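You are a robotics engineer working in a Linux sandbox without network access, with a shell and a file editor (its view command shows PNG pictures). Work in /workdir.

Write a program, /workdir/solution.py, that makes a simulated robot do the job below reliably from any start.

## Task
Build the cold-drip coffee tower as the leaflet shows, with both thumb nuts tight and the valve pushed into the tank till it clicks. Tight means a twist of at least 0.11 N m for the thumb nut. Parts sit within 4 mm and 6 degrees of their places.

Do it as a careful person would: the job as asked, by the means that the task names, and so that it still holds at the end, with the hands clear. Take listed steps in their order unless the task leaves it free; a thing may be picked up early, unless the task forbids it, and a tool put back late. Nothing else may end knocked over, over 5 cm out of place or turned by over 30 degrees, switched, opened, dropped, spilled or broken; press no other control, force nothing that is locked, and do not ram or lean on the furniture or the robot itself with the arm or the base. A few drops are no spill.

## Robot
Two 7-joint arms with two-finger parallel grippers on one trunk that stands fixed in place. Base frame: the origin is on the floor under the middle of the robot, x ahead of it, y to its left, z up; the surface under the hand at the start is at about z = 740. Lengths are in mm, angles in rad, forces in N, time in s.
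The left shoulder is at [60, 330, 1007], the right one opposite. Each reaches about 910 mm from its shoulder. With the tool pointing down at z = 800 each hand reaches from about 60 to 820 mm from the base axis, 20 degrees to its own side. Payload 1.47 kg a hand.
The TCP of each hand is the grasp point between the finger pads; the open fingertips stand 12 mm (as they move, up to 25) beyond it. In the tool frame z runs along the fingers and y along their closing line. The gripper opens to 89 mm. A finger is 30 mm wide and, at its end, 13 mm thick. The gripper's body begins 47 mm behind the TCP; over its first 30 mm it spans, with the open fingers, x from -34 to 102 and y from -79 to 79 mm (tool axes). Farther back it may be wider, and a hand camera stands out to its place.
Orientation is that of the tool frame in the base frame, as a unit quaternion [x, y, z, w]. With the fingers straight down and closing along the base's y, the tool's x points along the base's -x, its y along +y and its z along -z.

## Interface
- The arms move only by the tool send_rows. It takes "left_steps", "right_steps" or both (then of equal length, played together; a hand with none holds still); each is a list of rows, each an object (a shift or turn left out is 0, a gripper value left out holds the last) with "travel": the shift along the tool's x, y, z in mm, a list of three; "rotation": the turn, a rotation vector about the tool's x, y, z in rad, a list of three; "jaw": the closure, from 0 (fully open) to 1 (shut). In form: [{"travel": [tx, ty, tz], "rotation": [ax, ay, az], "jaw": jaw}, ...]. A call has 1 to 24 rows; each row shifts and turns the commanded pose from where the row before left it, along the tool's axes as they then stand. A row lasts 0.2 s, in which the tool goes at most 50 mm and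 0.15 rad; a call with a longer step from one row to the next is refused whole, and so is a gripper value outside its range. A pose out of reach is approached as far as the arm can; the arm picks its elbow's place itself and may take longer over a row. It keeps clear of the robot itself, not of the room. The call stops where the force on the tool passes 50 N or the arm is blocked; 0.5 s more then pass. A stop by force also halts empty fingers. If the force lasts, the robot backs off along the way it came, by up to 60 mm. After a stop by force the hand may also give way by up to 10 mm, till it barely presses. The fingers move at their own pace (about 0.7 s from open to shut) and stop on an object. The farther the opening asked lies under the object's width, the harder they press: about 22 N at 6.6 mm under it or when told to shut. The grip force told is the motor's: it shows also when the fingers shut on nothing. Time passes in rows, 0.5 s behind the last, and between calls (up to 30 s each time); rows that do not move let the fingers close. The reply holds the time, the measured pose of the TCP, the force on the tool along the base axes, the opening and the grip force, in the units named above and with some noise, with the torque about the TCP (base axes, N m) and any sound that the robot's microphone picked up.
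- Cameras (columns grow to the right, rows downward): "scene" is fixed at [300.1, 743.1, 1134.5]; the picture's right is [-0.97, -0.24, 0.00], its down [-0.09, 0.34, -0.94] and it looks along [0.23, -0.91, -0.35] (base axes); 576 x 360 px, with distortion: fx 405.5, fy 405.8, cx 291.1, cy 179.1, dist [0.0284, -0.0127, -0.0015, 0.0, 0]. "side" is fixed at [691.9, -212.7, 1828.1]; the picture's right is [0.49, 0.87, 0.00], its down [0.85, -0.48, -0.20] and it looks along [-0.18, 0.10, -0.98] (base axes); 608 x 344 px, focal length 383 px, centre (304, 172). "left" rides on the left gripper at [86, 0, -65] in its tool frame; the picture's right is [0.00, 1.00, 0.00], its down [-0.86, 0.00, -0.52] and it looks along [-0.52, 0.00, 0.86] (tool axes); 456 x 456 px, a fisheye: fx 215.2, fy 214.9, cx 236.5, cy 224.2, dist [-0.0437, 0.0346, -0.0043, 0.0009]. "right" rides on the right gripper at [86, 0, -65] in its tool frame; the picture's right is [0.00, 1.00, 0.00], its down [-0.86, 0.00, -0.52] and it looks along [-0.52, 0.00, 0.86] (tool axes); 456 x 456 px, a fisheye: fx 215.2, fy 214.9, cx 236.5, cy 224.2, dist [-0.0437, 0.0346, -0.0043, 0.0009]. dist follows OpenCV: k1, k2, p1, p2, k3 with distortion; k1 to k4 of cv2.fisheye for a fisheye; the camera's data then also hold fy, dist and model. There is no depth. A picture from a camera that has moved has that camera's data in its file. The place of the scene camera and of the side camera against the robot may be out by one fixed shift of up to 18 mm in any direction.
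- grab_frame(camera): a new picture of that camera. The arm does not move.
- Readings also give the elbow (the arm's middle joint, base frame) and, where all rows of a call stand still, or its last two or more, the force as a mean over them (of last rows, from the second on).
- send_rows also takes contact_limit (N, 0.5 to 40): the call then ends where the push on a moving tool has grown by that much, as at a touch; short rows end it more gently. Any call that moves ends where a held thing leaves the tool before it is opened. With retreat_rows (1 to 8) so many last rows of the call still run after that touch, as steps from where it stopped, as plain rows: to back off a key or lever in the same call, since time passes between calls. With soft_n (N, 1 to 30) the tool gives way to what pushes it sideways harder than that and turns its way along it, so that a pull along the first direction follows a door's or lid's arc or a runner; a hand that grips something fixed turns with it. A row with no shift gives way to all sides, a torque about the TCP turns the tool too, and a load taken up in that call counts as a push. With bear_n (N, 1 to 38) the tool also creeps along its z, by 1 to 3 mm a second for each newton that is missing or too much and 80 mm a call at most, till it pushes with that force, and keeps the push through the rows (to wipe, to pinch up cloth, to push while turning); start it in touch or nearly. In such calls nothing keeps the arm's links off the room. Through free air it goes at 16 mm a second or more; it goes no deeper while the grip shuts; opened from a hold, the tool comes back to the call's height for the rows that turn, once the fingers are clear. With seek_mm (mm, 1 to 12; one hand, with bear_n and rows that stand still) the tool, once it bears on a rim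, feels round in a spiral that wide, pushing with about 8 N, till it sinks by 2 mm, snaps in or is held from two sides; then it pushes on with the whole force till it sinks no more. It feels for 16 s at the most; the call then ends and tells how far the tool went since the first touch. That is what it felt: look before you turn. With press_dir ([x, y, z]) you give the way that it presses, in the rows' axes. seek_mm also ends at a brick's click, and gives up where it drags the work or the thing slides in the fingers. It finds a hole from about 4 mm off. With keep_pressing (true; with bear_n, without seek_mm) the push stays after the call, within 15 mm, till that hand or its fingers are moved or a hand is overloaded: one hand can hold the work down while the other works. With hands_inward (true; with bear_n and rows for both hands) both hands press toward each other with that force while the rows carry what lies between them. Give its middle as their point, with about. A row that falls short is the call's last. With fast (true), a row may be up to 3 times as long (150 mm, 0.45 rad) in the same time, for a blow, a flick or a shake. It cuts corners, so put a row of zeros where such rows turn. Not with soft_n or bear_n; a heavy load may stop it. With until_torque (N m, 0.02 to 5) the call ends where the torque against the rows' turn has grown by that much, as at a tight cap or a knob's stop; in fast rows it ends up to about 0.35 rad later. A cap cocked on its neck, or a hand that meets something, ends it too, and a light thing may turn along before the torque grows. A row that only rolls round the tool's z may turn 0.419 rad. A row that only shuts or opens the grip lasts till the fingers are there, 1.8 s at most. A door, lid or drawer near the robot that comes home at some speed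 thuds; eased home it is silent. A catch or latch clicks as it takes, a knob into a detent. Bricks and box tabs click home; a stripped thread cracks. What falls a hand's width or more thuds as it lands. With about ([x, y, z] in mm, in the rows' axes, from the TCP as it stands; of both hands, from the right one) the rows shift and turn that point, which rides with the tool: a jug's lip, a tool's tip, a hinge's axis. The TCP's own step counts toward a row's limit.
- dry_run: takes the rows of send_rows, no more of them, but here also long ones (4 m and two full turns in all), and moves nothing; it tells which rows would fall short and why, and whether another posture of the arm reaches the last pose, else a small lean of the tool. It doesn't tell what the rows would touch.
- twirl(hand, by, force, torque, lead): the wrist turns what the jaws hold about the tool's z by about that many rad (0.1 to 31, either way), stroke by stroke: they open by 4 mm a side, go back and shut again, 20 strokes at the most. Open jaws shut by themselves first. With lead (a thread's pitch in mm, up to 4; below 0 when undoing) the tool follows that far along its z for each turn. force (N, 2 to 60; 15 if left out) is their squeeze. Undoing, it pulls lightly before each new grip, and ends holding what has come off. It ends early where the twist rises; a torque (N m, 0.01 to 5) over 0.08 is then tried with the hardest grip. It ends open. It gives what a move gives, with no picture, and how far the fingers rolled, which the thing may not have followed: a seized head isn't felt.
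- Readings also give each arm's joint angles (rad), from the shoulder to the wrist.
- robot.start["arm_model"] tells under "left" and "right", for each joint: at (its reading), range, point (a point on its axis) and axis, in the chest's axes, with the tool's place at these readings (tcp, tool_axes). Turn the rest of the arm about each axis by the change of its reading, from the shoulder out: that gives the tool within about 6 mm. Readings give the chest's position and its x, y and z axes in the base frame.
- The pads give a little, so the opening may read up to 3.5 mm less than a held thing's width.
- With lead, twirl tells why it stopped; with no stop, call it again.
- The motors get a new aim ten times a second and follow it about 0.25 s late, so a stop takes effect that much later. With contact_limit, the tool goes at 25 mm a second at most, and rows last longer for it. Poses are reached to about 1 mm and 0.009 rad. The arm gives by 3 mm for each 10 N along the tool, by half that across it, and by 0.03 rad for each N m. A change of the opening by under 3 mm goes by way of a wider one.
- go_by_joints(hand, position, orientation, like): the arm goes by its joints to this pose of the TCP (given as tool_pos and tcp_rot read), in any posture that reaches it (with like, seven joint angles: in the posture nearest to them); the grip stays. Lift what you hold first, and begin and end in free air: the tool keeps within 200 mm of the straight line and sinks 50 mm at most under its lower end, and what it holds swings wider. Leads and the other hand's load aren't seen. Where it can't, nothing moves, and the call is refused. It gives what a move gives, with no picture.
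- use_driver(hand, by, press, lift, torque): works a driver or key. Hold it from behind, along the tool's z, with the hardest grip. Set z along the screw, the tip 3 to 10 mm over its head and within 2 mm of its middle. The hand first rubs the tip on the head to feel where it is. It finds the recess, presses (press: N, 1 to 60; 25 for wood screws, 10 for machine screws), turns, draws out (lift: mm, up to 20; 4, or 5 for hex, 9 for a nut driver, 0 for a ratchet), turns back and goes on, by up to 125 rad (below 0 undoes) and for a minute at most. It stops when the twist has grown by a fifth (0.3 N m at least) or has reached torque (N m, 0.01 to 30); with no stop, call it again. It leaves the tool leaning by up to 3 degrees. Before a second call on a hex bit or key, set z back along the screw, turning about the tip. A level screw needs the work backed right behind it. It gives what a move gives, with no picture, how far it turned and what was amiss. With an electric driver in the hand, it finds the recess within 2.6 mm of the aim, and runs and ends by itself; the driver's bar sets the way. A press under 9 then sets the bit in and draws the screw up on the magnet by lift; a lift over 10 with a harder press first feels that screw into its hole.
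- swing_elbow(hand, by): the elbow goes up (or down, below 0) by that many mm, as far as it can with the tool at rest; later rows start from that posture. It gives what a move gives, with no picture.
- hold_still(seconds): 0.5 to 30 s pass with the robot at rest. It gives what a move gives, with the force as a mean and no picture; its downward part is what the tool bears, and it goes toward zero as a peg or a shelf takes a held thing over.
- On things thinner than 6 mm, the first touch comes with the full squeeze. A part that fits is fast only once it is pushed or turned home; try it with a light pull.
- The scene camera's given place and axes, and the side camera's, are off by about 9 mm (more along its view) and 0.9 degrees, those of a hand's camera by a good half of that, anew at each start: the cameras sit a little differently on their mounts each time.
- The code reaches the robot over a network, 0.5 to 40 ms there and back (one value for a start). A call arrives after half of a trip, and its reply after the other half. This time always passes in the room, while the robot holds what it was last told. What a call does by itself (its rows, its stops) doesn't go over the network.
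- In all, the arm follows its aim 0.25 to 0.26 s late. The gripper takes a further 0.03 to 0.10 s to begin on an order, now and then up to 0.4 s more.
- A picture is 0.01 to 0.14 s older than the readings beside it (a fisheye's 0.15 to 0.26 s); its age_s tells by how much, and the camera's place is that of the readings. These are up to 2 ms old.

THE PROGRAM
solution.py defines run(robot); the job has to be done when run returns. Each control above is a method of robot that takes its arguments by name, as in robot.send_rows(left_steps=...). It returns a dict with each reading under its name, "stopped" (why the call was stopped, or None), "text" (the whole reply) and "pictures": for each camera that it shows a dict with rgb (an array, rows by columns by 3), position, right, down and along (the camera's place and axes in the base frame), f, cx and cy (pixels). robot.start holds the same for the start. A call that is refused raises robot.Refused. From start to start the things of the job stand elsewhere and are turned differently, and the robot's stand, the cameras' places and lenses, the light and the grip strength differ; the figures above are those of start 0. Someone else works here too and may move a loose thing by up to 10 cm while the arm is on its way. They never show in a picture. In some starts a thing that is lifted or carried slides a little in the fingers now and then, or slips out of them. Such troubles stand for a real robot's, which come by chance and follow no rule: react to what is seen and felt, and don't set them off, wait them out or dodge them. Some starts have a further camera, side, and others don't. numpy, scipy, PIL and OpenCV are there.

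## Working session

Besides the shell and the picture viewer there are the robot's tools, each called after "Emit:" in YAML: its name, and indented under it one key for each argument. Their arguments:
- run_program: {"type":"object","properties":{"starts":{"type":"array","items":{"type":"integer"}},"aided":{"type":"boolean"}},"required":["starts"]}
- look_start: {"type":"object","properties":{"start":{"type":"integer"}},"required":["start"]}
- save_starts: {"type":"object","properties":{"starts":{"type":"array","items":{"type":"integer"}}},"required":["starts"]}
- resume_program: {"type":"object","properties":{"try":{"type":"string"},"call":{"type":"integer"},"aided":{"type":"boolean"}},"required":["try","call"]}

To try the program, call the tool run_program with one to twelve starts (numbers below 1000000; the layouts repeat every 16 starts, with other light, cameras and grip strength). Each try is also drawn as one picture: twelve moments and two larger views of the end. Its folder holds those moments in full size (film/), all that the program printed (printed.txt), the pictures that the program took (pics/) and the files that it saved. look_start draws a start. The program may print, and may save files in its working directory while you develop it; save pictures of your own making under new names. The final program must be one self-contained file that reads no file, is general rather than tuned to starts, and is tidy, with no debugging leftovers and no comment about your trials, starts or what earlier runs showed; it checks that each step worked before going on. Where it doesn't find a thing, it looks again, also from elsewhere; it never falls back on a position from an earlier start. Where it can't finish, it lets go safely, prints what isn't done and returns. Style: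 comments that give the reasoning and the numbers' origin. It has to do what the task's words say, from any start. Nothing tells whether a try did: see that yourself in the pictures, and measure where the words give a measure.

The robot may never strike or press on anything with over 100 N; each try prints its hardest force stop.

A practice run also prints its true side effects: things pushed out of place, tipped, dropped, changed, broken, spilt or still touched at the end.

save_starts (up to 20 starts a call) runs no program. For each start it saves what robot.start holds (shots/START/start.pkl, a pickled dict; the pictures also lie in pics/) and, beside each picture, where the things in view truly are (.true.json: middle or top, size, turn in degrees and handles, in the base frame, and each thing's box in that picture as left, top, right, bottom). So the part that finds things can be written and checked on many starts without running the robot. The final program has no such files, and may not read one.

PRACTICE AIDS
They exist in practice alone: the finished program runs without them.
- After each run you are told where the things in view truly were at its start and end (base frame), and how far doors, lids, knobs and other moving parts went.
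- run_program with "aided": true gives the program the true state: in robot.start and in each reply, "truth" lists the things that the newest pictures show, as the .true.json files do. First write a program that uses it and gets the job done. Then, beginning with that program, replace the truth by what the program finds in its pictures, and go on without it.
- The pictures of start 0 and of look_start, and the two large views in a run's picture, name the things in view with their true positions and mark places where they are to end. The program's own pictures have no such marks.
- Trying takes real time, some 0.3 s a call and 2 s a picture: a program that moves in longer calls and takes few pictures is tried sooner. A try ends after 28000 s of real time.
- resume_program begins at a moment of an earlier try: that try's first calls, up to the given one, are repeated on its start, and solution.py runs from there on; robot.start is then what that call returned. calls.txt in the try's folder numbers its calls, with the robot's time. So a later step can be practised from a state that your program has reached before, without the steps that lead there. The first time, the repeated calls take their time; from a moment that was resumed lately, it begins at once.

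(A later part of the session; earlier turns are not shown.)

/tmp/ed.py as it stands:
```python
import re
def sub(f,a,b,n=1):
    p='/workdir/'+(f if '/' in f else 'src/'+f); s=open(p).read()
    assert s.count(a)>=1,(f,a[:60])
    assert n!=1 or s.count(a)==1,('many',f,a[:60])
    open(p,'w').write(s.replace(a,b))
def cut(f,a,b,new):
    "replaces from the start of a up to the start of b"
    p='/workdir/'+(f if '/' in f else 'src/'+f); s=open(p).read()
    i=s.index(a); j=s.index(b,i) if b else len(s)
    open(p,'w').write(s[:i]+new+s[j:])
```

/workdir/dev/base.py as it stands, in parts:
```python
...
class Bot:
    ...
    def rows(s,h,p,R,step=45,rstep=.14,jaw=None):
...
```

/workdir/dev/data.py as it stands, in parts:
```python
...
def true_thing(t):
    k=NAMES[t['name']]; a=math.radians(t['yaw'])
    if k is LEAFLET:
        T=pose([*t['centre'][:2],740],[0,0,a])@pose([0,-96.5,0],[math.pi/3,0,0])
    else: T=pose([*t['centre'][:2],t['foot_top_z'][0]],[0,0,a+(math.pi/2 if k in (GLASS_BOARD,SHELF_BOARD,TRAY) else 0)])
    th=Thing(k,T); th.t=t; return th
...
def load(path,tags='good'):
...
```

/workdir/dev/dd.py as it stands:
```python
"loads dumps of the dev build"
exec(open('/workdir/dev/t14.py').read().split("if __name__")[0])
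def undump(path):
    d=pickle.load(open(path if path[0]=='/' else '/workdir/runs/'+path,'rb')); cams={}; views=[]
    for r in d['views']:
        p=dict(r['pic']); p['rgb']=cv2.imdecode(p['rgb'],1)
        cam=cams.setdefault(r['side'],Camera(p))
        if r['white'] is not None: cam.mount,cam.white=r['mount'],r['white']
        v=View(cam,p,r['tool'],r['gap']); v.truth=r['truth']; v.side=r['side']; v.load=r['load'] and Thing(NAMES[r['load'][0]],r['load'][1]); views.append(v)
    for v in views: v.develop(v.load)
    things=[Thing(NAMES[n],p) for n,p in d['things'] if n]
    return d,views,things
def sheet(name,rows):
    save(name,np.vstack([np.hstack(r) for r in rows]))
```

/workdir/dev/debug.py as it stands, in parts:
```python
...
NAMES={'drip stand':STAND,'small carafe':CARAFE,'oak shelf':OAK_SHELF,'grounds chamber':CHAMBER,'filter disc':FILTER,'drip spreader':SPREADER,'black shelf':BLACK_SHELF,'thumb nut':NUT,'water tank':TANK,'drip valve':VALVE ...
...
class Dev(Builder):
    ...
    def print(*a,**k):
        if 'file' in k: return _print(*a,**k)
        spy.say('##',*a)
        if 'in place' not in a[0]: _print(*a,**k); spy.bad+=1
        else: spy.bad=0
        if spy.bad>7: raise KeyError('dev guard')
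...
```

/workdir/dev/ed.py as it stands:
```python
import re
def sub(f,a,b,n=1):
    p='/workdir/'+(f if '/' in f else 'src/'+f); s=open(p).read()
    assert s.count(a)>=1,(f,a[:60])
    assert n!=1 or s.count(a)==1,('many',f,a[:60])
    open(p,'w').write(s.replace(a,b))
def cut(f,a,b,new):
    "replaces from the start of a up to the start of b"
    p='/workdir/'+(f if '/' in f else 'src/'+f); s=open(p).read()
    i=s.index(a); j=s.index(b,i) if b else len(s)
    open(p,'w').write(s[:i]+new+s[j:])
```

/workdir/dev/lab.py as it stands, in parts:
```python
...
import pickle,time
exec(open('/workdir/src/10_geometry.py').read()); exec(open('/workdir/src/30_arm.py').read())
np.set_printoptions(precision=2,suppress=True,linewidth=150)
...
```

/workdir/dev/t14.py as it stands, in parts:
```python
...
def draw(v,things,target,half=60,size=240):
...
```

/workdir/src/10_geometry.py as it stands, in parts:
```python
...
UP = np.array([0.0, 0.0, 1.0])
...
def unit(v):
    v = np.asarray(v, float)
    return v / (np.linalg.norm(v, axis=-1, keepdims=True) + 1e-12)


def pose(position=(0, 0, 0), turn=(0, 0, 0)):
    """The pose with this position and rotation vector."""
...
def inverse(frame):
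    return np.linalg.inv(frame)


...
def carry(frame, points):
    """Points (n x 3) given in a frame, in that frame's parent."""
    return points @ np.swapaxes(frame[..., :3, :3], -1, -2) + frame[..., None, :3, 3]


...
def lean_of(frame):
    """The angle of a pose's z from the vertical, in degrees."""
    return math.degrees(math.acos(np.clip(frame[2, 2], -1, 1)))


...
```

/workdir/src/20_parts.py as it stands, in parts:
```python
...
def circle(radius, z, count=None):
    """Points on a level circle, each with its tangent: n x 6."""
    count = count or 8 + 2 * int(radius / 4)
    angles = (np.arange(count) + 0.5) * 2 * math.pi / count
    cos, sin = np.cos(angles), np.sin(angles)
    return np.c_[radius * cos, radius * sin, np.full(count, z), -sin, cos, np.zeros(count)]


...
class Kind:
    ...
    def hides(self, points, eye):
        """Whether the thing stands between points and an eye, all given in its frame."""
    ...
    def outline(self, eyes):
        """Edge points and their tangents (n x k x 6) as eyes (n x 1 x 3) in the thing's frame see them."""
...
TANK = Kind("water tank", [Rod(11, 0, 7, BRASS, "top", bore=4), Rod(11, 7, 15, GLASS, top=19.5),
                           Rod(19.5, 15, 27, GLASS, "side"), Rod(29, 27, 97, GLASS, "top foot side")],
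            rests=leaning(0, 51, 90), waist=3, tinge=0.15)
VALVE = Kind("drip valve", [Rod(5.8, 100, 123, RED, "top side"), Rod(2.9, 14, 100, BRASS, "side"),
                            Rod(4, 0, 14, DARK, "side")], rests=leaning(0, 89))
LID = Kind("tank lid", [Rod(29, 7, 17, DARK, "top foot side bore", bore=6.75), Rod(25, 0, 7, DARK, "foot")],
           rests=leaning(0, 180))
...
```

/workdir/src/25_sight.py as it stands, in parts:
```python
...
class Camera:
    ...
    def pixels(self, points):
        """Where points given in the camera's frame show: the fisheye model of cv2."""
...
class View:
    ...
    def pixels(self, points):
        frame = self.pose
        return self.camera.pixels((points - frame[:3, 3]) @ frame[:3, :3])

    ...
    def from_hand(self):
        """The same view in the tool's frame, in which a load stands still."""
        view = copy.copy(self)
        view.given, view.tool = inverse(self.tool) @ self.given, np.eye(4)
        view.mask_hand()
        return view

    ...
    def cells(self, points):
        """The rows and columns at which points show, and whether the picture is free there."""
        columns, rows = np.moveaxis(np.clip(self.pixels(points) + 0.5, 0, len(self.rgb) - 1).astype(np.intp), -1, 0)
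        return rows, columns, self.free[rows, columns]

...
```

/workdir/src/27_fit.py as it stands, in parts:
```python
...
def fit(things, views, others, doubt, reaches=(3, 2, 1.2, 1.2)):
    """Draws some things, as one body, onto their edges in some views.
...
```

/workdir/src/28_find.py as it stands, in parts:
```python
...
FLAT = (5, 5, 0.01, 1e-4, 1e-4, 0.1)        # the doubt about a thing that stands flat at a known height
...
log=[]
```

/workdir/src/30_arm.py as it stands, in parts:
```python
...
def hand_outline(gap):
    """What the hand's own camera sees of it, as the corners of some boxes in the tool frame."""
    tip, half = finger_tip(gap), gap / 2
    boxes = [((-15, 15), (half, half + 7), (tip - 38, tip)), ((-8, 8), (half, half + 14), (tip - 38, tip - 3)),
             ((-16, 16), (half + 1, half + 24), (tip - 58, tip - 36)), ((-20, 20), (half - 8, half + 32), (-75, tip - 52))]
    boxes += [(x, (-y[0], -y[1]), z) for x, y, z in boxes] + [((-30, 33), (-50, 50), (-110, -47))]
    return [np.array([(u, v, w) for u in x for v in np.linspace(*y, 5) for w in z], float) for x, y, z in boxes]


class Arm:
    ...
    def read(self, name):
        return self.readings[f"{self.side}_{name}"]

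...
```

View /workdir/runs/021_start18/film.png

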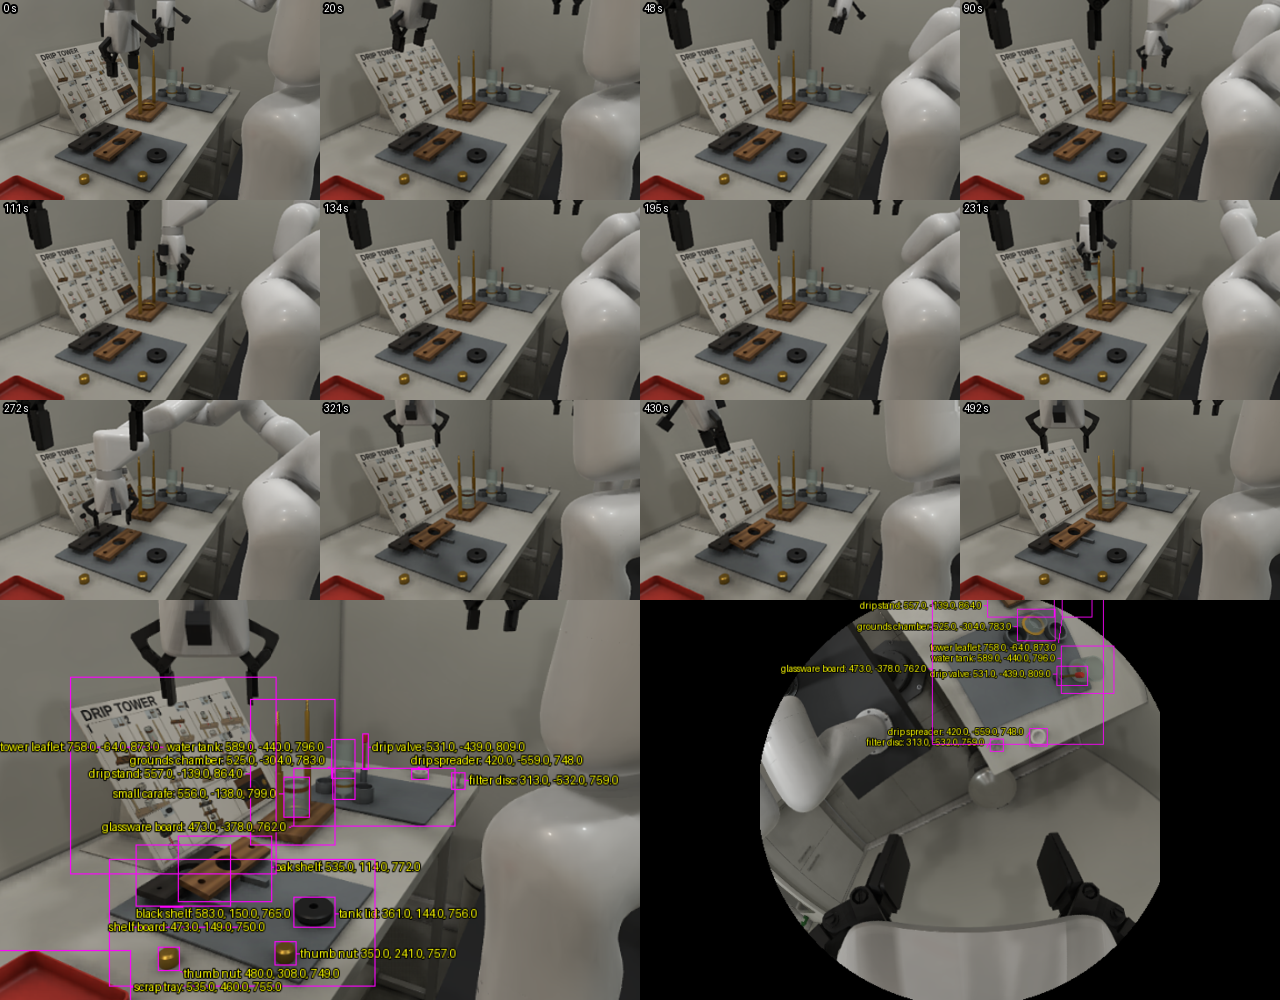

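```bash
cd /workdir; cat > dev/g1.py <<'E'
exec(open('/workdir/dev/dd.py').read())
def grips():
    out=[]
    for f in sorted(glob.glob('/workdir/runs/0[2-9]*/d*_grip.pkl')):
        d=pickle.load(open(f,'rb')); r=d['views'][0]
        if r.get('load'):
            k=NAMES[r['load'][0]]; P=r['tool']@r['load'][1]; m=P[:3,:3]@k.middle+P[:3,3]
            c=[t for t in r['truth'] if NAMES.get(t['name']) is k]
            if c:
                t=min(c,key=lambda t:np.linalg.norm(m-t['centre'])); e=r['tool'][:3,:3].T@(m-t['centre'])
                out.append((f,k,e,lean_of(P)-t['tilt']))
    return out
def crop(v,th,size=420,dots=True):
    p=v.pixels(carry(th.pose,th.kind.skin)); c=(p.min(0)+p.max(0))/2; h=(p.max(0)-p.min(0)).max()/2+12
    g=(np.arange(size)-size/2+.5)*2*h/size; uv=np.dstack(np.meshgrid(g+c[0],g+c[1])).astype(np.float32)
    im=cv2.remap(np.clip(v.rgb/v.camera.white*210,0,255).astype(np.uint8),uv,None,cv2.INTER_CUBIC)
    e=carry(inverse(th.pose),v.pose[None,:3,3]); o,sh=th.kind.outline(e[None]); ok=sh[0]&~th.kind.hides(o[0,:,:3],e)
    P=carry(th.pose,o[0,ok,:3]); fr=v.cells(P)[2]
    for q,f in zip(v.pixels(P),fr):
        if dots: cv2.circle(im,tuple(int(x) for x in (q-c)/(2*h)*size+size/2),1,(0,255,0) if f else (255,0,255),-1)
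    return im
if __name__=='__main__':
    G=grips(); rows=[]
    for name in sys.argv[1:]:
        g=[x for x in G if name in x[1].name and np.linalg.norm(x[2])<1.5][:3]; row=[]
        for i,(f,k,e,a) in enumerate((g*3)[:3]):
            print(f,e); d,views,things=undump(f); v=views[i%len(views)]; row.append(crop(v.from_hand(),v.load))
        rows.append(row)
    sheet('a',rows)
E
export OMP_NUM_THREADS=1 OPENBLAS_NUM_THREADS=1; python dev/g1.py valve tank nut
```

```text
/workdir/runs/021_start23/d064_grip.pkl [-0.67 -0.43  0.24]
/workdir/runs/021_start23/d069_grip.pkl [ 0.44  0.01 -0.12]
/workdir/runs/021_start26/d049_grip.pkl [-1.   -0.07 -0.4 ]
/workdir/runs/021_start23/d060_grip.pkl [ 0.1 -0.2  0.2]
/workdir/runs/021_start26/d041_grip.pkl [-0.43 -0.43 -0.2 ]
/workdir/runs/021_start26/d045_grip.pkl [-0.66  0.38 -0.3 ]
/workdir/runs/021_start16/d031_grip.pkl [-0.49  0.06 -0.51]
/workdir/runs/021_start16/d044_grip.pkl [-0.59 -0.69 -0.24]
/workdir/runs/021_start19/d030_grip.pkl [ 0.51 -0.23  0.1 ]
```

View /workdir/view/a.png

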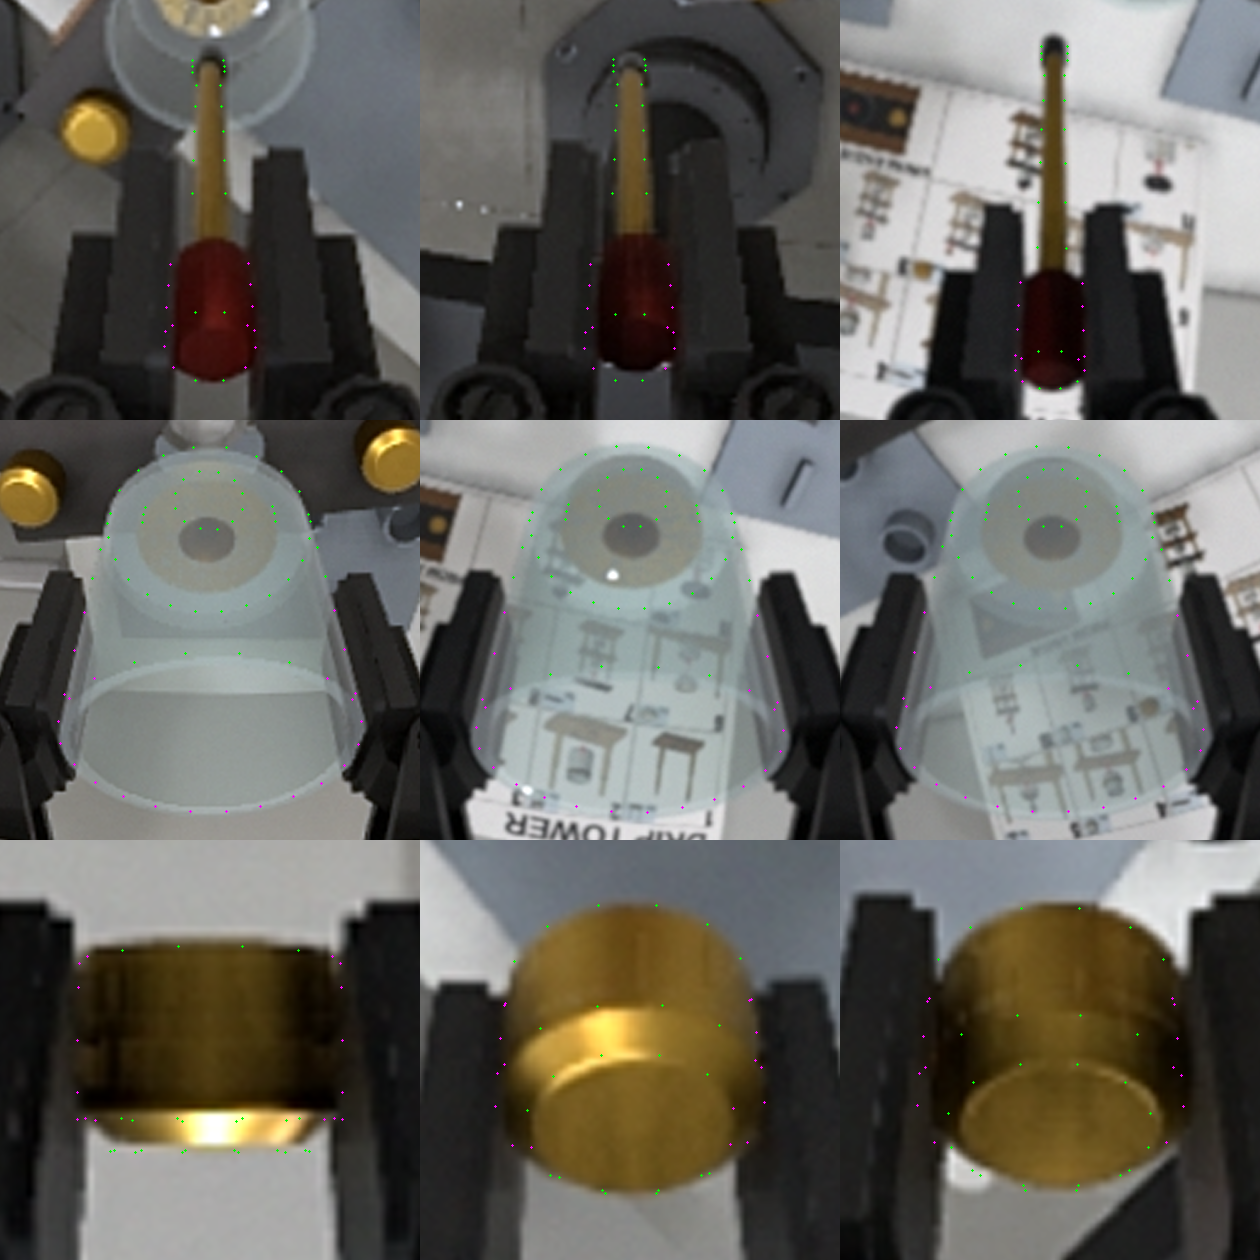

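```bash
cd /workdir; python - <<'E'
exec(open('/workdir/dev/ed.py').read())
sub('30_arm.py','''    boxes += [(x, (-y[0], -y[1]), z) for x, y, z in boxes] + [((-30, 33), (-50, 50), (-110, -47))]
    return [np.array([(u, v, w) for u in x for v in np.linspace(*y, 5) for w in z], float) for x, y, z in boxes]''',
'''    # The body comes in strips, since a fisheye bends its long edge.
    boxes += [((-30, 33), (y, y + 12.5), (-110, -47)) for y in np.arange(0, 50, 12.5)]
    return [np.array(list(itertools.product(x, np.multiply(y, side), z))) for x, y, z in boxes for side in (-1, 1)]''')
E
cat > dev/g2.py <<'E'
exec(open('/workdir/dev/g1.py').read().split("if __name__")[0])
def samples(kind):
    "(tag, views, thing) with the best known pose"
    out=[]
    for f in sorted(glob.glob('/workdir/runs/02*/d*_confirm.pkl')):
        d=pickle.load(open(f,'rb'))
        if NAMES.get(d['things'][d['i']][0]) is kind:
            d,views,things=undump(f); th=things[d['i']]; c=[t for v in views for t in v.truth if NAMES.get(t['name']) is kind]
            if not c: continue
            t=min(c,key=lambda t:np.linalg.norm(th.middle-t['centre']))
            if np.linalg.norm(th.middle-t['centre'])<3 and t['tilt']<1 and lean_of(th.pose)<1:
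                th.pose[2,3]=t['foot_top_z'][0]; fit([th],views,things,FLAT); out.append(('table',views,th))
    for f,k,e,a in grips():
        if k is kind and np.linalg.norm(e)<1.2 and abs(a)<2:
            d,views,things=undump(f); out.append(('hand',[v.from_hand() for v in views],views[0].load))
    return out
def rmap(S,R,Z,hide=True):
    tot=np.zeros((len(Z),len(R))); n=tot.copy()
    a=(np.arange(40)+.5)*2*np.pi/40; rad=np.c_[np.cos(a),np.sin(a),0*a]; tan=np.c_[-np.sin(a),np.cos(a),0*a]
    for tag,views,th in S:
        L=R[None,:,None,None]*rad+Z[:,None,None,None]*UP; P=carry(th.pose,L)
        for v in views:
            eye=v.pose[:3,3]; N=unit(np.cross(P-eye,tan@th.pose[:3,:3].T)); s=np.linalg.norm(P-eye,axis=-1,keepdims=True)/215*.5
            pic=np.log(v.rgb.astype(np.float32)+15); g=lambda Q:cv2.remap(pic,v.pixels(Q).reshape(-1,40,2).astype(np.float32),None,cv2.INTER_CUBIC).reshape(P.shape)
            m=np.minimum(np.linalg.norm(g(P+N*s)-g(P-N*s),axis=-1),.5)**.5; ok=v.cells(P)[2]
            if hide: ok&=~th.kind.hides(L+.7*rad,carry(inverse(th.pose),eye[None]))|~th.kind.hides(L+.7*UP,carry(inverse(th.pose),eye[None]))
            tot+=(m*ok).sum(-1); n+=ok.sum(-1)
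    return tot/(n+.1*n.max())
if __name__=='__main__':
    ims=[]
    for name in sys.argv[1:]:
        k=[k for k in NAMES.values() if name in k.name][0]; S=samples(k); top=k.skin[:,2].max(); rr=np.hypot(*k.skin[:,:2].T).max()
        step=.25 if top<50 else .5; R=np.arange(step,rr+4,step); Z=np.arange(-4,top+4,step); print(name,[s[0] for s in S])
        for sel in ('table','hand'):
            s=[x for x in S if x[0]==sel]
            if not s: continue
            M=rmap(s,R,Z); pk=(M==cv2.dilate(M,np.ones((7,7))))&(M>np.percentile(M,70))
            print(' ',sel,sorted([(round(M[i,j],2),R[j],Z[i]) for i,j in zip(*np.nonzero(pk))],reverse=True)[:12].__repr__().replace('np.float64',''))
            z=min(800/len(Z),300/len(R)); im=cv2.resize(np.clip((M-M.min())/(M.max()-M.min())*255,0,255).astype(np.uint8)[::-1],None,fx=z,fy=z); im=cv2.cvtColor(im,cv2.COLOR_GRAY2RGB)
            for e in k.edges: cv2.circle(im,(int((np.hypot(*e[:2])/step-.5)*z),int((len(Z)-(e[2]+4)/step-.5)*z)),2,(0,255,0),-1)
            ims.append(np.pad(im,((0,820-len(im)),(0,6),(0,0))))
    sheet('a',[ims])
E
export OMP_NUM_THREADS=1 OPENBLAS_NUM_THREADS=1; time python dev/g2.py tank valve nut
```

```text
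tank ['table', 'table', 'table', 'hand', 'hand', 'hand']
  table [((0.5), (8.0), (27.0)), ((0.42), (0.5), (43.0)), ((0.4), (5.0), (36.5)), ((0.36), (4.0), (16.0)), ((0.32), (4.0), (2.0)), ((0.32), (1.0), (29.0)), ((0.31), (4.0), (48.5)), ((0.3), (4.0), (53.0)), ((0.29), (0.5), (70.0)), ((0.27), (30.0), (31.5)), ((0.27), (29.5), (28.0)), ((0.25), (29.5), (97.5))]
  hand [((0.37), (8.0), (27.5)), ((0.32), (0.5), (16.0)), ((0.26), (0.5), (37.5)), ((0.25), (29.5), (28.0)), ((0.21), (26.0), (97.5)), ((0.21), (20.0), (27.5)), ((0.2), (26.0), (20.0)), ((0.2), (18.5), (13.5)), ((0.2), (0.5), (91.5)), ((0.2), (0.5), (89.0)), ((0.2), (0.5), (49.5)), ((0.19), (23.5), (23.0))]
valve ['table', 'table', 'hand', 'hand', 'hand']
  table [((0.59), (5.0), (36.0)), ((0.47), (6.0), (105.0)), ((0.46), (6.0), (121.5)), ((0.42), (6.0), (114.5)), ((0.4), (9.0), (4.0)), ((0.4), (3.0), (54.5)), ((0.4), (3.0), (52.5)), ((0.39), (3.0), (81.5)), ((0.39), (3.0), (78.5)), ((0.39), (3.0), (67.5)), ((0.39), (3.0), (63.5)), ((0.39), (3.0), (59.0))]
  hand [((0.52), (3.5), (6.5)), ((0.51), (3.5), (14.0)), ((0.41), (5.0), (103.0)), ((0.41), (4.0), (124.5)), ((0.39), (3.0), (73.5)), ((0.39), (3.0), (68.5)), ((0.39), (3.0), (59.5)), ((0.38), (3.0), (88.0)), ((0.38), (3.0), (50.0)), ((0.38), (3.0), (44.0)), ((0.37), (4.5), (100.0)), ((0.37), (3.0), (38.0))]
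nut ['table', 'table', 'table', 'table', 'table', 'table', 'table', 'table', 'table', 'table', 'hand', 'hand', 'hand', 'hand', 'hand', 'hand', 'hand', 'hand']
  table [((0.54), (9.0), (18.5)), ((0.5), (12.25), (15.0)), ((0.46), (12.5), (0.75))]
  hand [((0.48), (9.0), (18.75)), ((0.47), (12.0), (0.5)), ((0.46), (0.25), (14.75)), ((0.45), (12.25), (15.75)), ((0.44), (6.5), (14.5)), ((0.42), (11.25), (14.25)), ((0.35), (2.5), (-1.75)), ((0.32), (7.0), (-1.0)), ((0.31), (8.75), (-0.75)), ((0.27), (1.25), (17.5)), ((0.26), (16.25), (20.0))]
real	0m32.397s
user	0m31.175s
sys	0m1.003s
```

View /workdir/view/a.png

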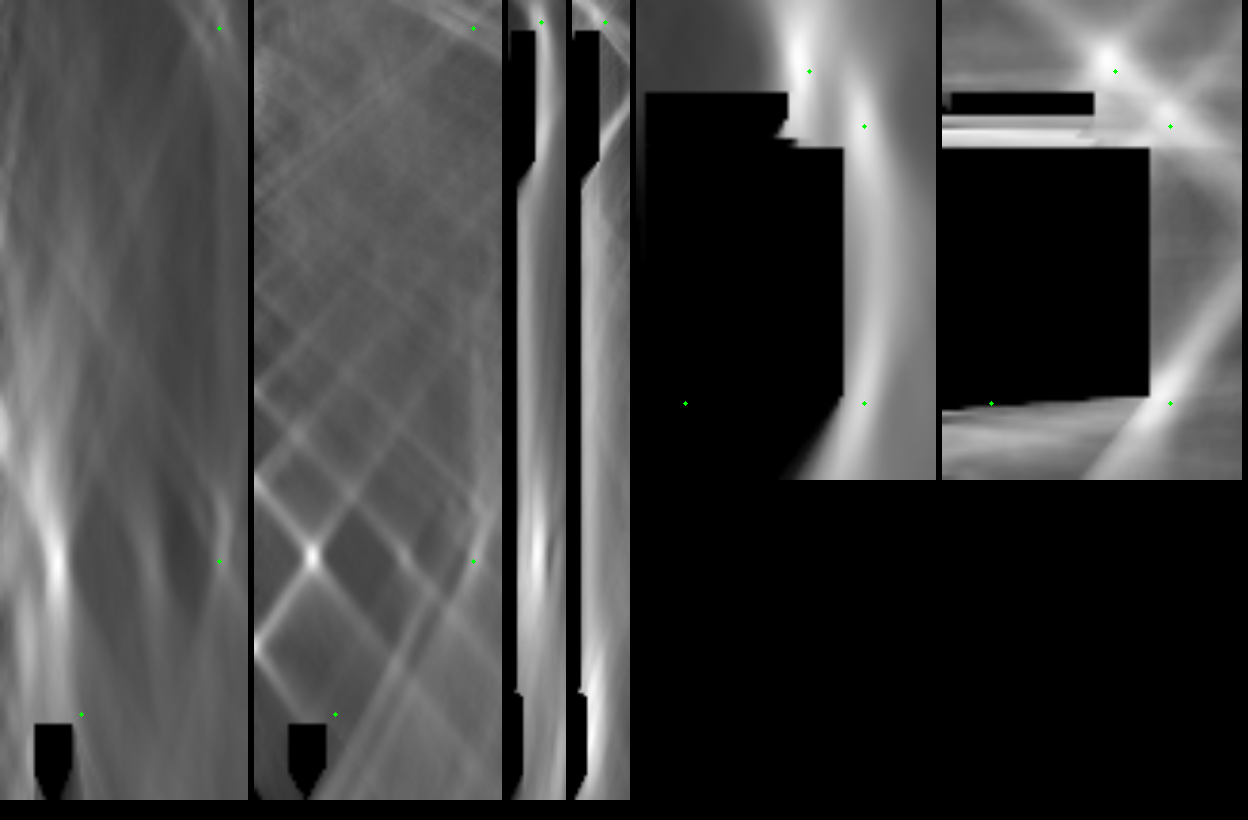

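```bash
cd /workdir; export OMP_NUM_THREADS=1 OPENBLAS_NUM_THREADS=1; python dev/g2.py spreader filter chamber carafe; cp view/a.png view/b.png; cat > dev/g3.py <<'E'
exec(open('/workdir/dev/g1.py').read().split("if __name__")[0])
rows=[]
for f in SURVEYS:
    if f.split('/')[3][-2:] not in ('20','21'): continue
    cams,views=load(f)
    c=[(v,t) for v in views for t in v.truth if t['name']=='water tank' and (t['tilt']>20 or '21' in f)]
    c.sort(key=lambda x:np.linalg.norm(x[0].pose[:3,3]-x[1]['centre'])); print(f,len(c),c and c[0][1])
    if c: rows.append([draw(v,[],np.array(t['centre'],float),65,300) for v,t in (c*4)[:4]])
d,views,things=undump(sorted(glob.glob('/workdir/runs/021_start23/d06*_tower.pkl'))[1]); th=things[d['i']]; print(th.kind.name)
tk=[t for t in things if t.kind is TANK][0]
rows.append([draw(v,[],tk.middle,65,300) for v in (views*2)[:4]])
sheet('a',rows)
E
python dev/g3.py
```

```text
spreader ['table', 'table', 'table', 'table', 'table', 'table', 'table', 'table', 'table', 'table', 'table', 'table', 'table', 'table', 'table', 'table', 'table', 'table', 'table', 'table', 'table', 'table', 'table', 'table', 'table', 'table', 'table', 'table', 'table', 'table', 'table', 'table', 'table', 'table', 'table', 'table', 'table', 'table', 'table', 'table', 'table', 'table', 'table', 'table', 'table', 'hand', 'hand', 'hand', 'hand', 'hand', 'hand']
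  table [((0.56), (21.25), (17.0)), ((0.45), (21.5), (8.25)), ((0.43), (22.5), (11.5)), ((0.34), (15.0), (17.25)), ((0.19), (24.75), (17.75)), ((0.19), (1.5), (16.25)), ((0.19), (1.0), (18.25)), ((0.19), (0.25), (20.75))]
  hand [((0.31), (21.0), (7.75)), ((0.3), (20.75), (18.5)), ((0.3), (17.75), (20.75)), ((0.3), (14.25), (18.5)), ((0.28), (24.75), (15.0)), ((0.25), (14.25), (-1.5)), ((0.23), (18.5), (16.0)), ((0.21), (12.0), (16.5)), ((0.2), (20.25), (-4.0)), ((0.2), (19.5), (-1.0)), ((0.2), (5.0), (16.0)), ((0.2), (4.0), (16.0))]
filter ['table', 'table', 'table', 'table', 'table', 'table', 'table', 'table', 'table', 'hand', 'hand', 'hand', 'hand', 'hand']
  table [((0.48), (16.0), (4.75)), ((0.43), (5.75), (37.75)), ((0.43), (2.5), (4.75)), ((0.42), (5.25), (39.25)), ((0.4), (5.0), (36.0)), ((0.39), (13.25), (5.75)), ((0.37), (12.0), (12.25)), ((0.37), (11.5), (10.25)), ((0.37), (11.0), (15.75)), ((0.37), (10.75), (13.0)), ((0.37), (10.25), (11.5)), ((0.37), (9.75), (17.0))]
  hand [((0.44), (5.0), (38.5)), ((0.41), (4.75), (36.75)), ((0.39), (16.25), (4.75)), ((0.39), (15.5), (2.5)), ((0.37), (1.25), (3.5)), ((0.36), (14.0), (6.5)), ((0.36), (5.5), (9.25)), ((0.36), (4.75), (8.25)), ((0.35), (15.5), (10.75)), ((0.35), (12.75), (3.0)), ((0.35), (10.75), (3.25)), ((0.35), (8.75), (3.75))]
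chamber ['table', 'table', 'table', 'table', 'hand', 'hand', 'hand', 'hand']
  table [((0.44), (26.0), (40.0)), ((0.42), (20.0), (40.0)), ((0.33), (20.0), (70.5)), ((0.3), (21.5), (46.5)), ((0.28), (19.5), (21.0)), ((0.27), (20.0), (17.5)), ((0.26), (17.0), (69.5)), ((0.25), (21.0), (64.5)), ((0.25), (18.5), (67.0)), ((0.24), (21.0), (53.5)), ((0.24), (20.5), (57.5)), ((0.23), (17.5), (31.5))]
  hand [((0.52), (6.0), (5.0)), ((0.51), (2.5), (-0.5)), ((0.51), (0.5), (-4.0)), ((0.5), (24.5), (33.5)), ((0.46), (0.5), (13.0)), ((0.43), (0.5), (54.5)), ((0.42), (20.5), (40.0)), ((0.39), (22.5), (43.5)), ((0.33), (17.0), (21.5)), ((0.3), (17.0), (69.5)), ((0.29), (20.0), (26.5)), ((0.29), (19.0), (71.5))]
carafe ['table', 'table', 'table', 'table', 'table', 'table', 'table', 'table', 'hand', 'hand', 'hand', 'hand', 'hand', 'hand', 'hand', 'hand']
  table [((0.41), (28.5), (68.0)), ((0.39), (29.0), (60.5)), ((0.35), (28.0), (75.5)), ((0.33), (26.0), (75.5)), ((0.29), (28.0), (1.0)), ((0.24), (26.0), (5.0)), ((0.23), (0.5), (-1.0)), ((0.21), (17.5), (21.0)), ((0.21), (15.0), (27.5)), ((0.21), (14.0), (24.5)), ((0.2), (20.5), (30.5)), ((0.2), (18.5), (37.5))]
  hand [((0.41), (28.5), (58.5)), ((0.39), (28.5), (68.5)), ((0.39), (0.5), (28.5)), ((0.38), (4.5), (32.0)), ((0.35), (8.0), (35.5)), ((0.34), (0.5), (42.5)), ((0.32), (3.0), (40.0)), ((0.31), (0.5), (37.5)), ((0.28), (28.0), (2.0)), ((0.28), (24.0), (71.5)), ((0.27), (0.5), (75.0)), ((0.26), (32.0), (72.5))]
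/workdir/runs/013_start20/survey.pkl 8 {'name': 'water tank', 'centre': [742.0, -169.0, 769.0], 'size': [58.0, 58.0, 97.0], 'yaw': -32.0, 'tilt': 90, 'foot_top_z': [728.0, 810.0]}
/workdir/runs/013_start21/survey.pkl 26 {'name': 'water tank', 'centre': [619.0, -310.0, 796.0], 'size': [58.0, 58.0, 97.0], 'yaw': -39.0, 'tilt': 0, 'foot_top_z': [748.0, 845.0]}
black shelf
```

View /workdir/view/a.png

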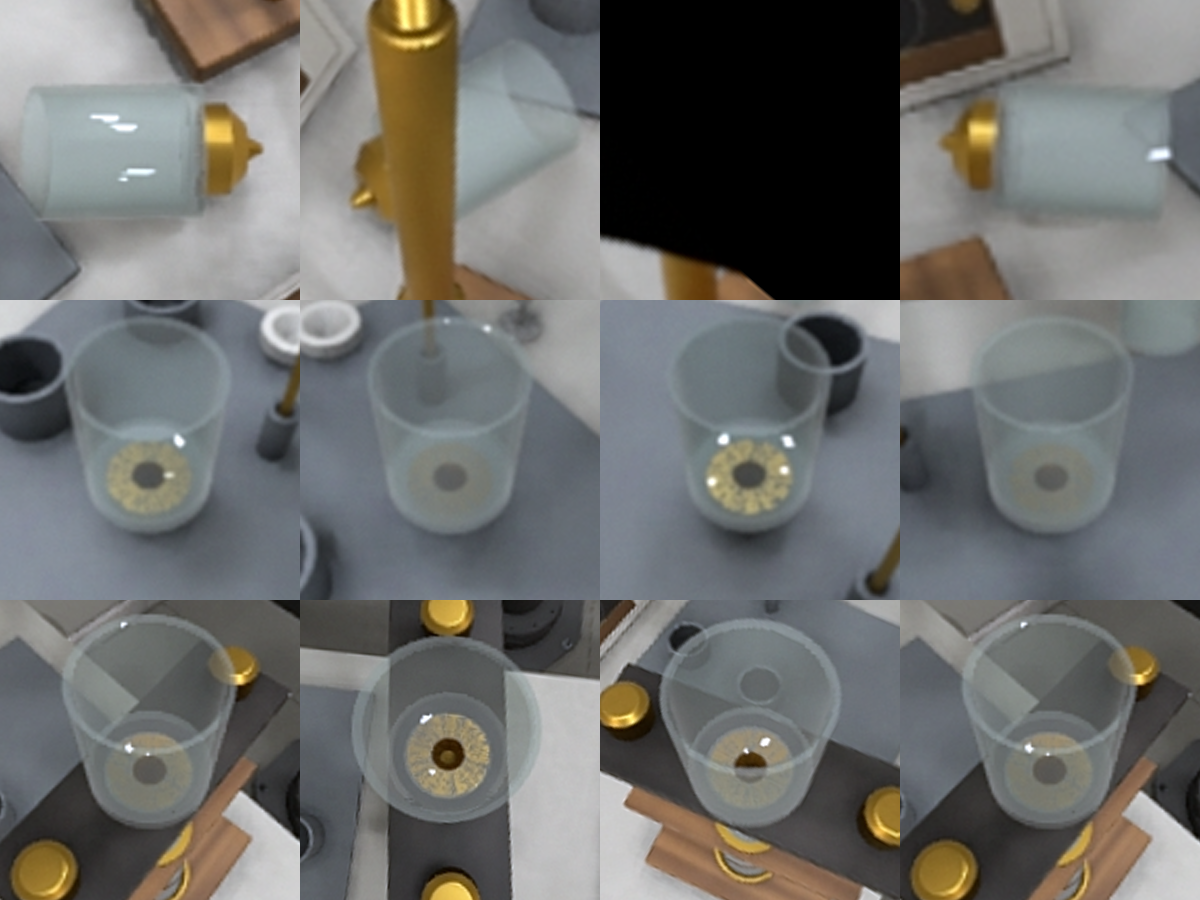

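View /workdir/view/b.png

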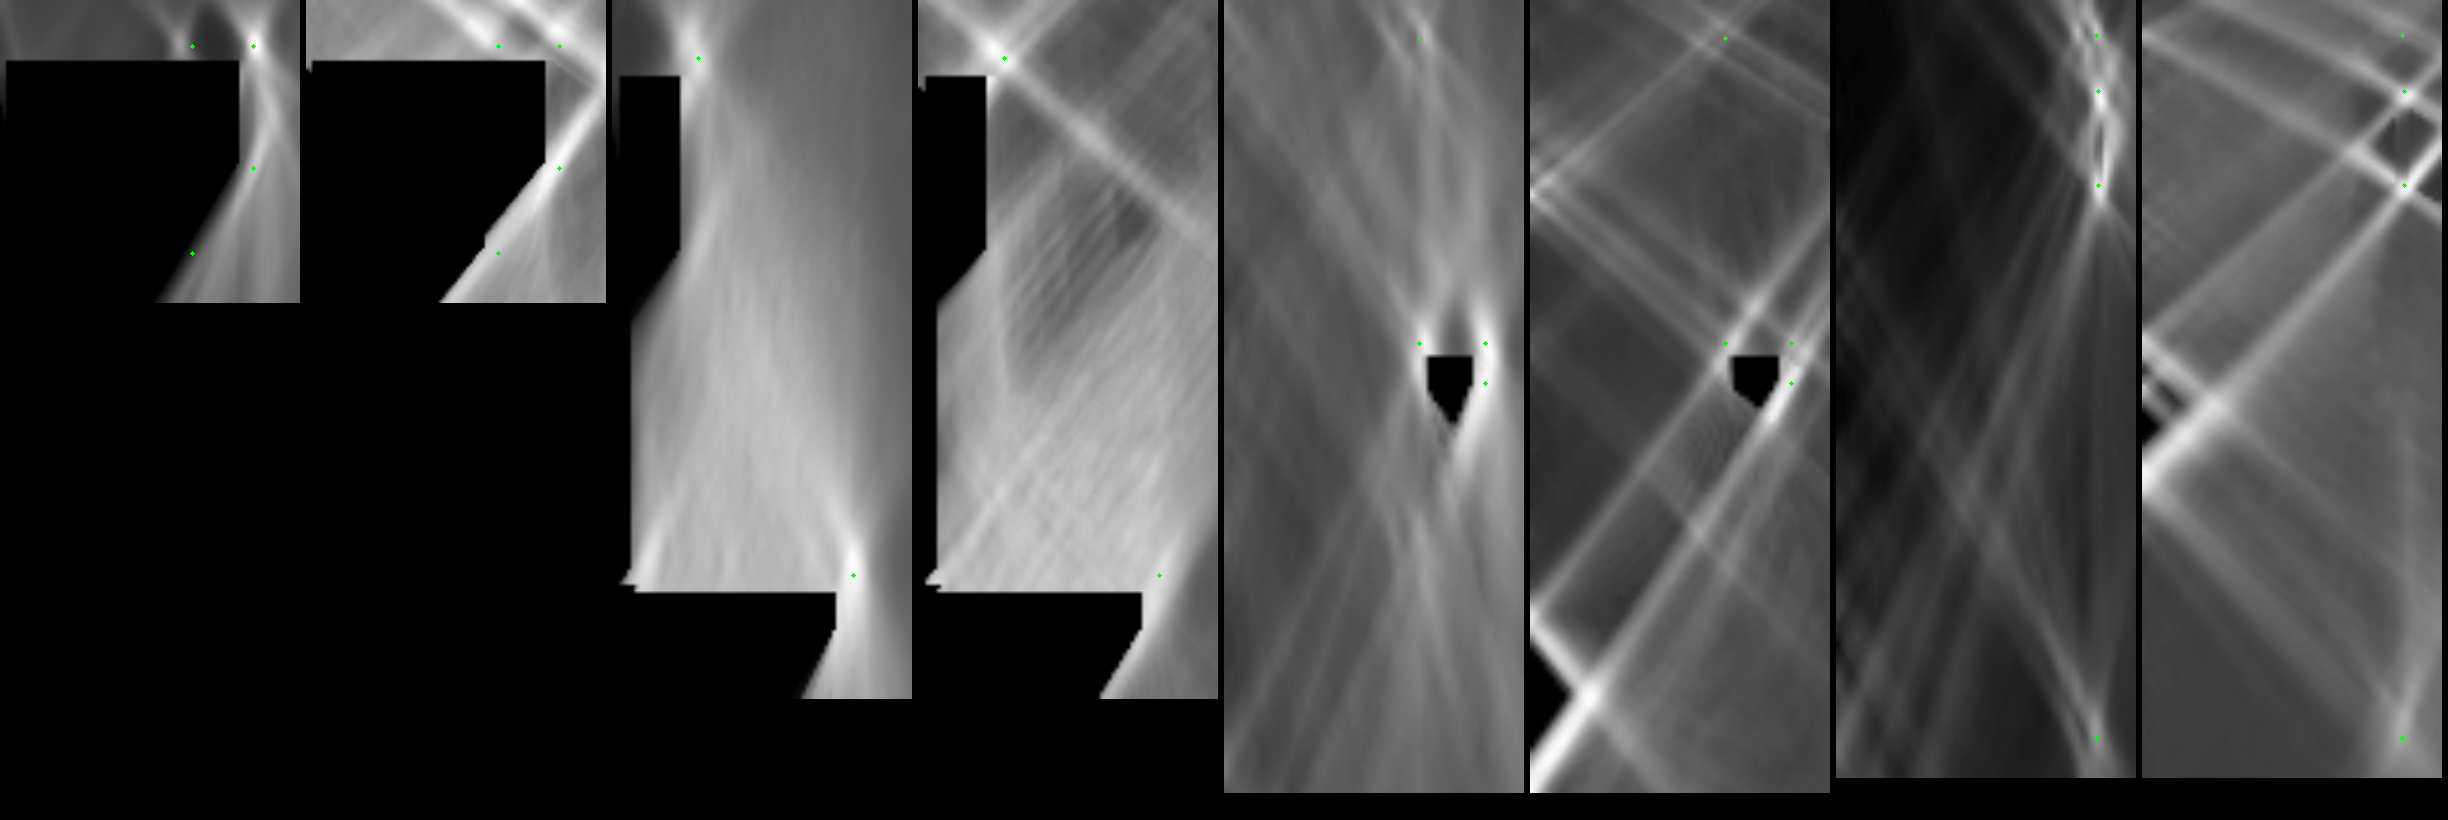

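```bash
cd /workdir; export OMP_NUM_THREADS=1 OPENBLAS_NUM_THREADS=1; cat > dev/g3.py <<'E'
exec(open('/workdir/dev/g1.py').read().split("if __name__")[0])
rows=[]; n=0
for f in sorted(glob.glob('/workdir/runs/021_start26/d0[56]*_confirm.pkl')):
    d,views,things=undump(f); th=things[d['i']]
    c=[t for v in views for t in v.truth if t['name']=='drip valve']
    if th.kind is VALVE and c and np.linalg.norm(th.middle-c[0]['centre'])<20 and n<2 and c[0]['tilt']>60:
        print(f,c[0]); n+=1; rows.append([draw(v,[],np.array(c[0]['centre'],float),70,400) for v in views[:3]])
c=[]
for f in sorted(glob.glob('/workdir/runs/021_start2*/d0[0-3]*_confirm.pkl')):
    d,views,things=undump(f); lid=[t for t in things if t.kind is LID][0]
    c+=[(np.linalg.norm(v.pose[:3,3]-lid.middle),v,lid) for v in views if v.cells(carry(lid.pose,LID.skin))[2].all()]
c.sort(key=lambda x:x[0]); print([round(x[0]) for x in c[:6]])
rows.append([draw(v,[l],l.middle,45,400) for _,v,l in c[:3]])
sheet('a',rows)
E
python dev/g3.py
```

```text
/workdir/runs/021_start26/d054_confirm.pkl {'name': 'drip valve', 'centre': [585.0, -263.0, 781.0], 'size': [12.0, 12.0, 123.0], 'yaw': -178.0, 'tilt': 85, 'foot_top_z': [767.0, 795.0]}
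/workdir/runs/021_start26/d055_confirm.pkl {'name': 'drip valve', 'centre': [585.0, -263.0, 781.0], 'size': [12.0, 12.0, 123.0], 'yaw': -178.0, 'tilt': 85, 'foot_top_z': [767.0, 795.0]}
[115, 135, 160, 178, 186, 198]
```

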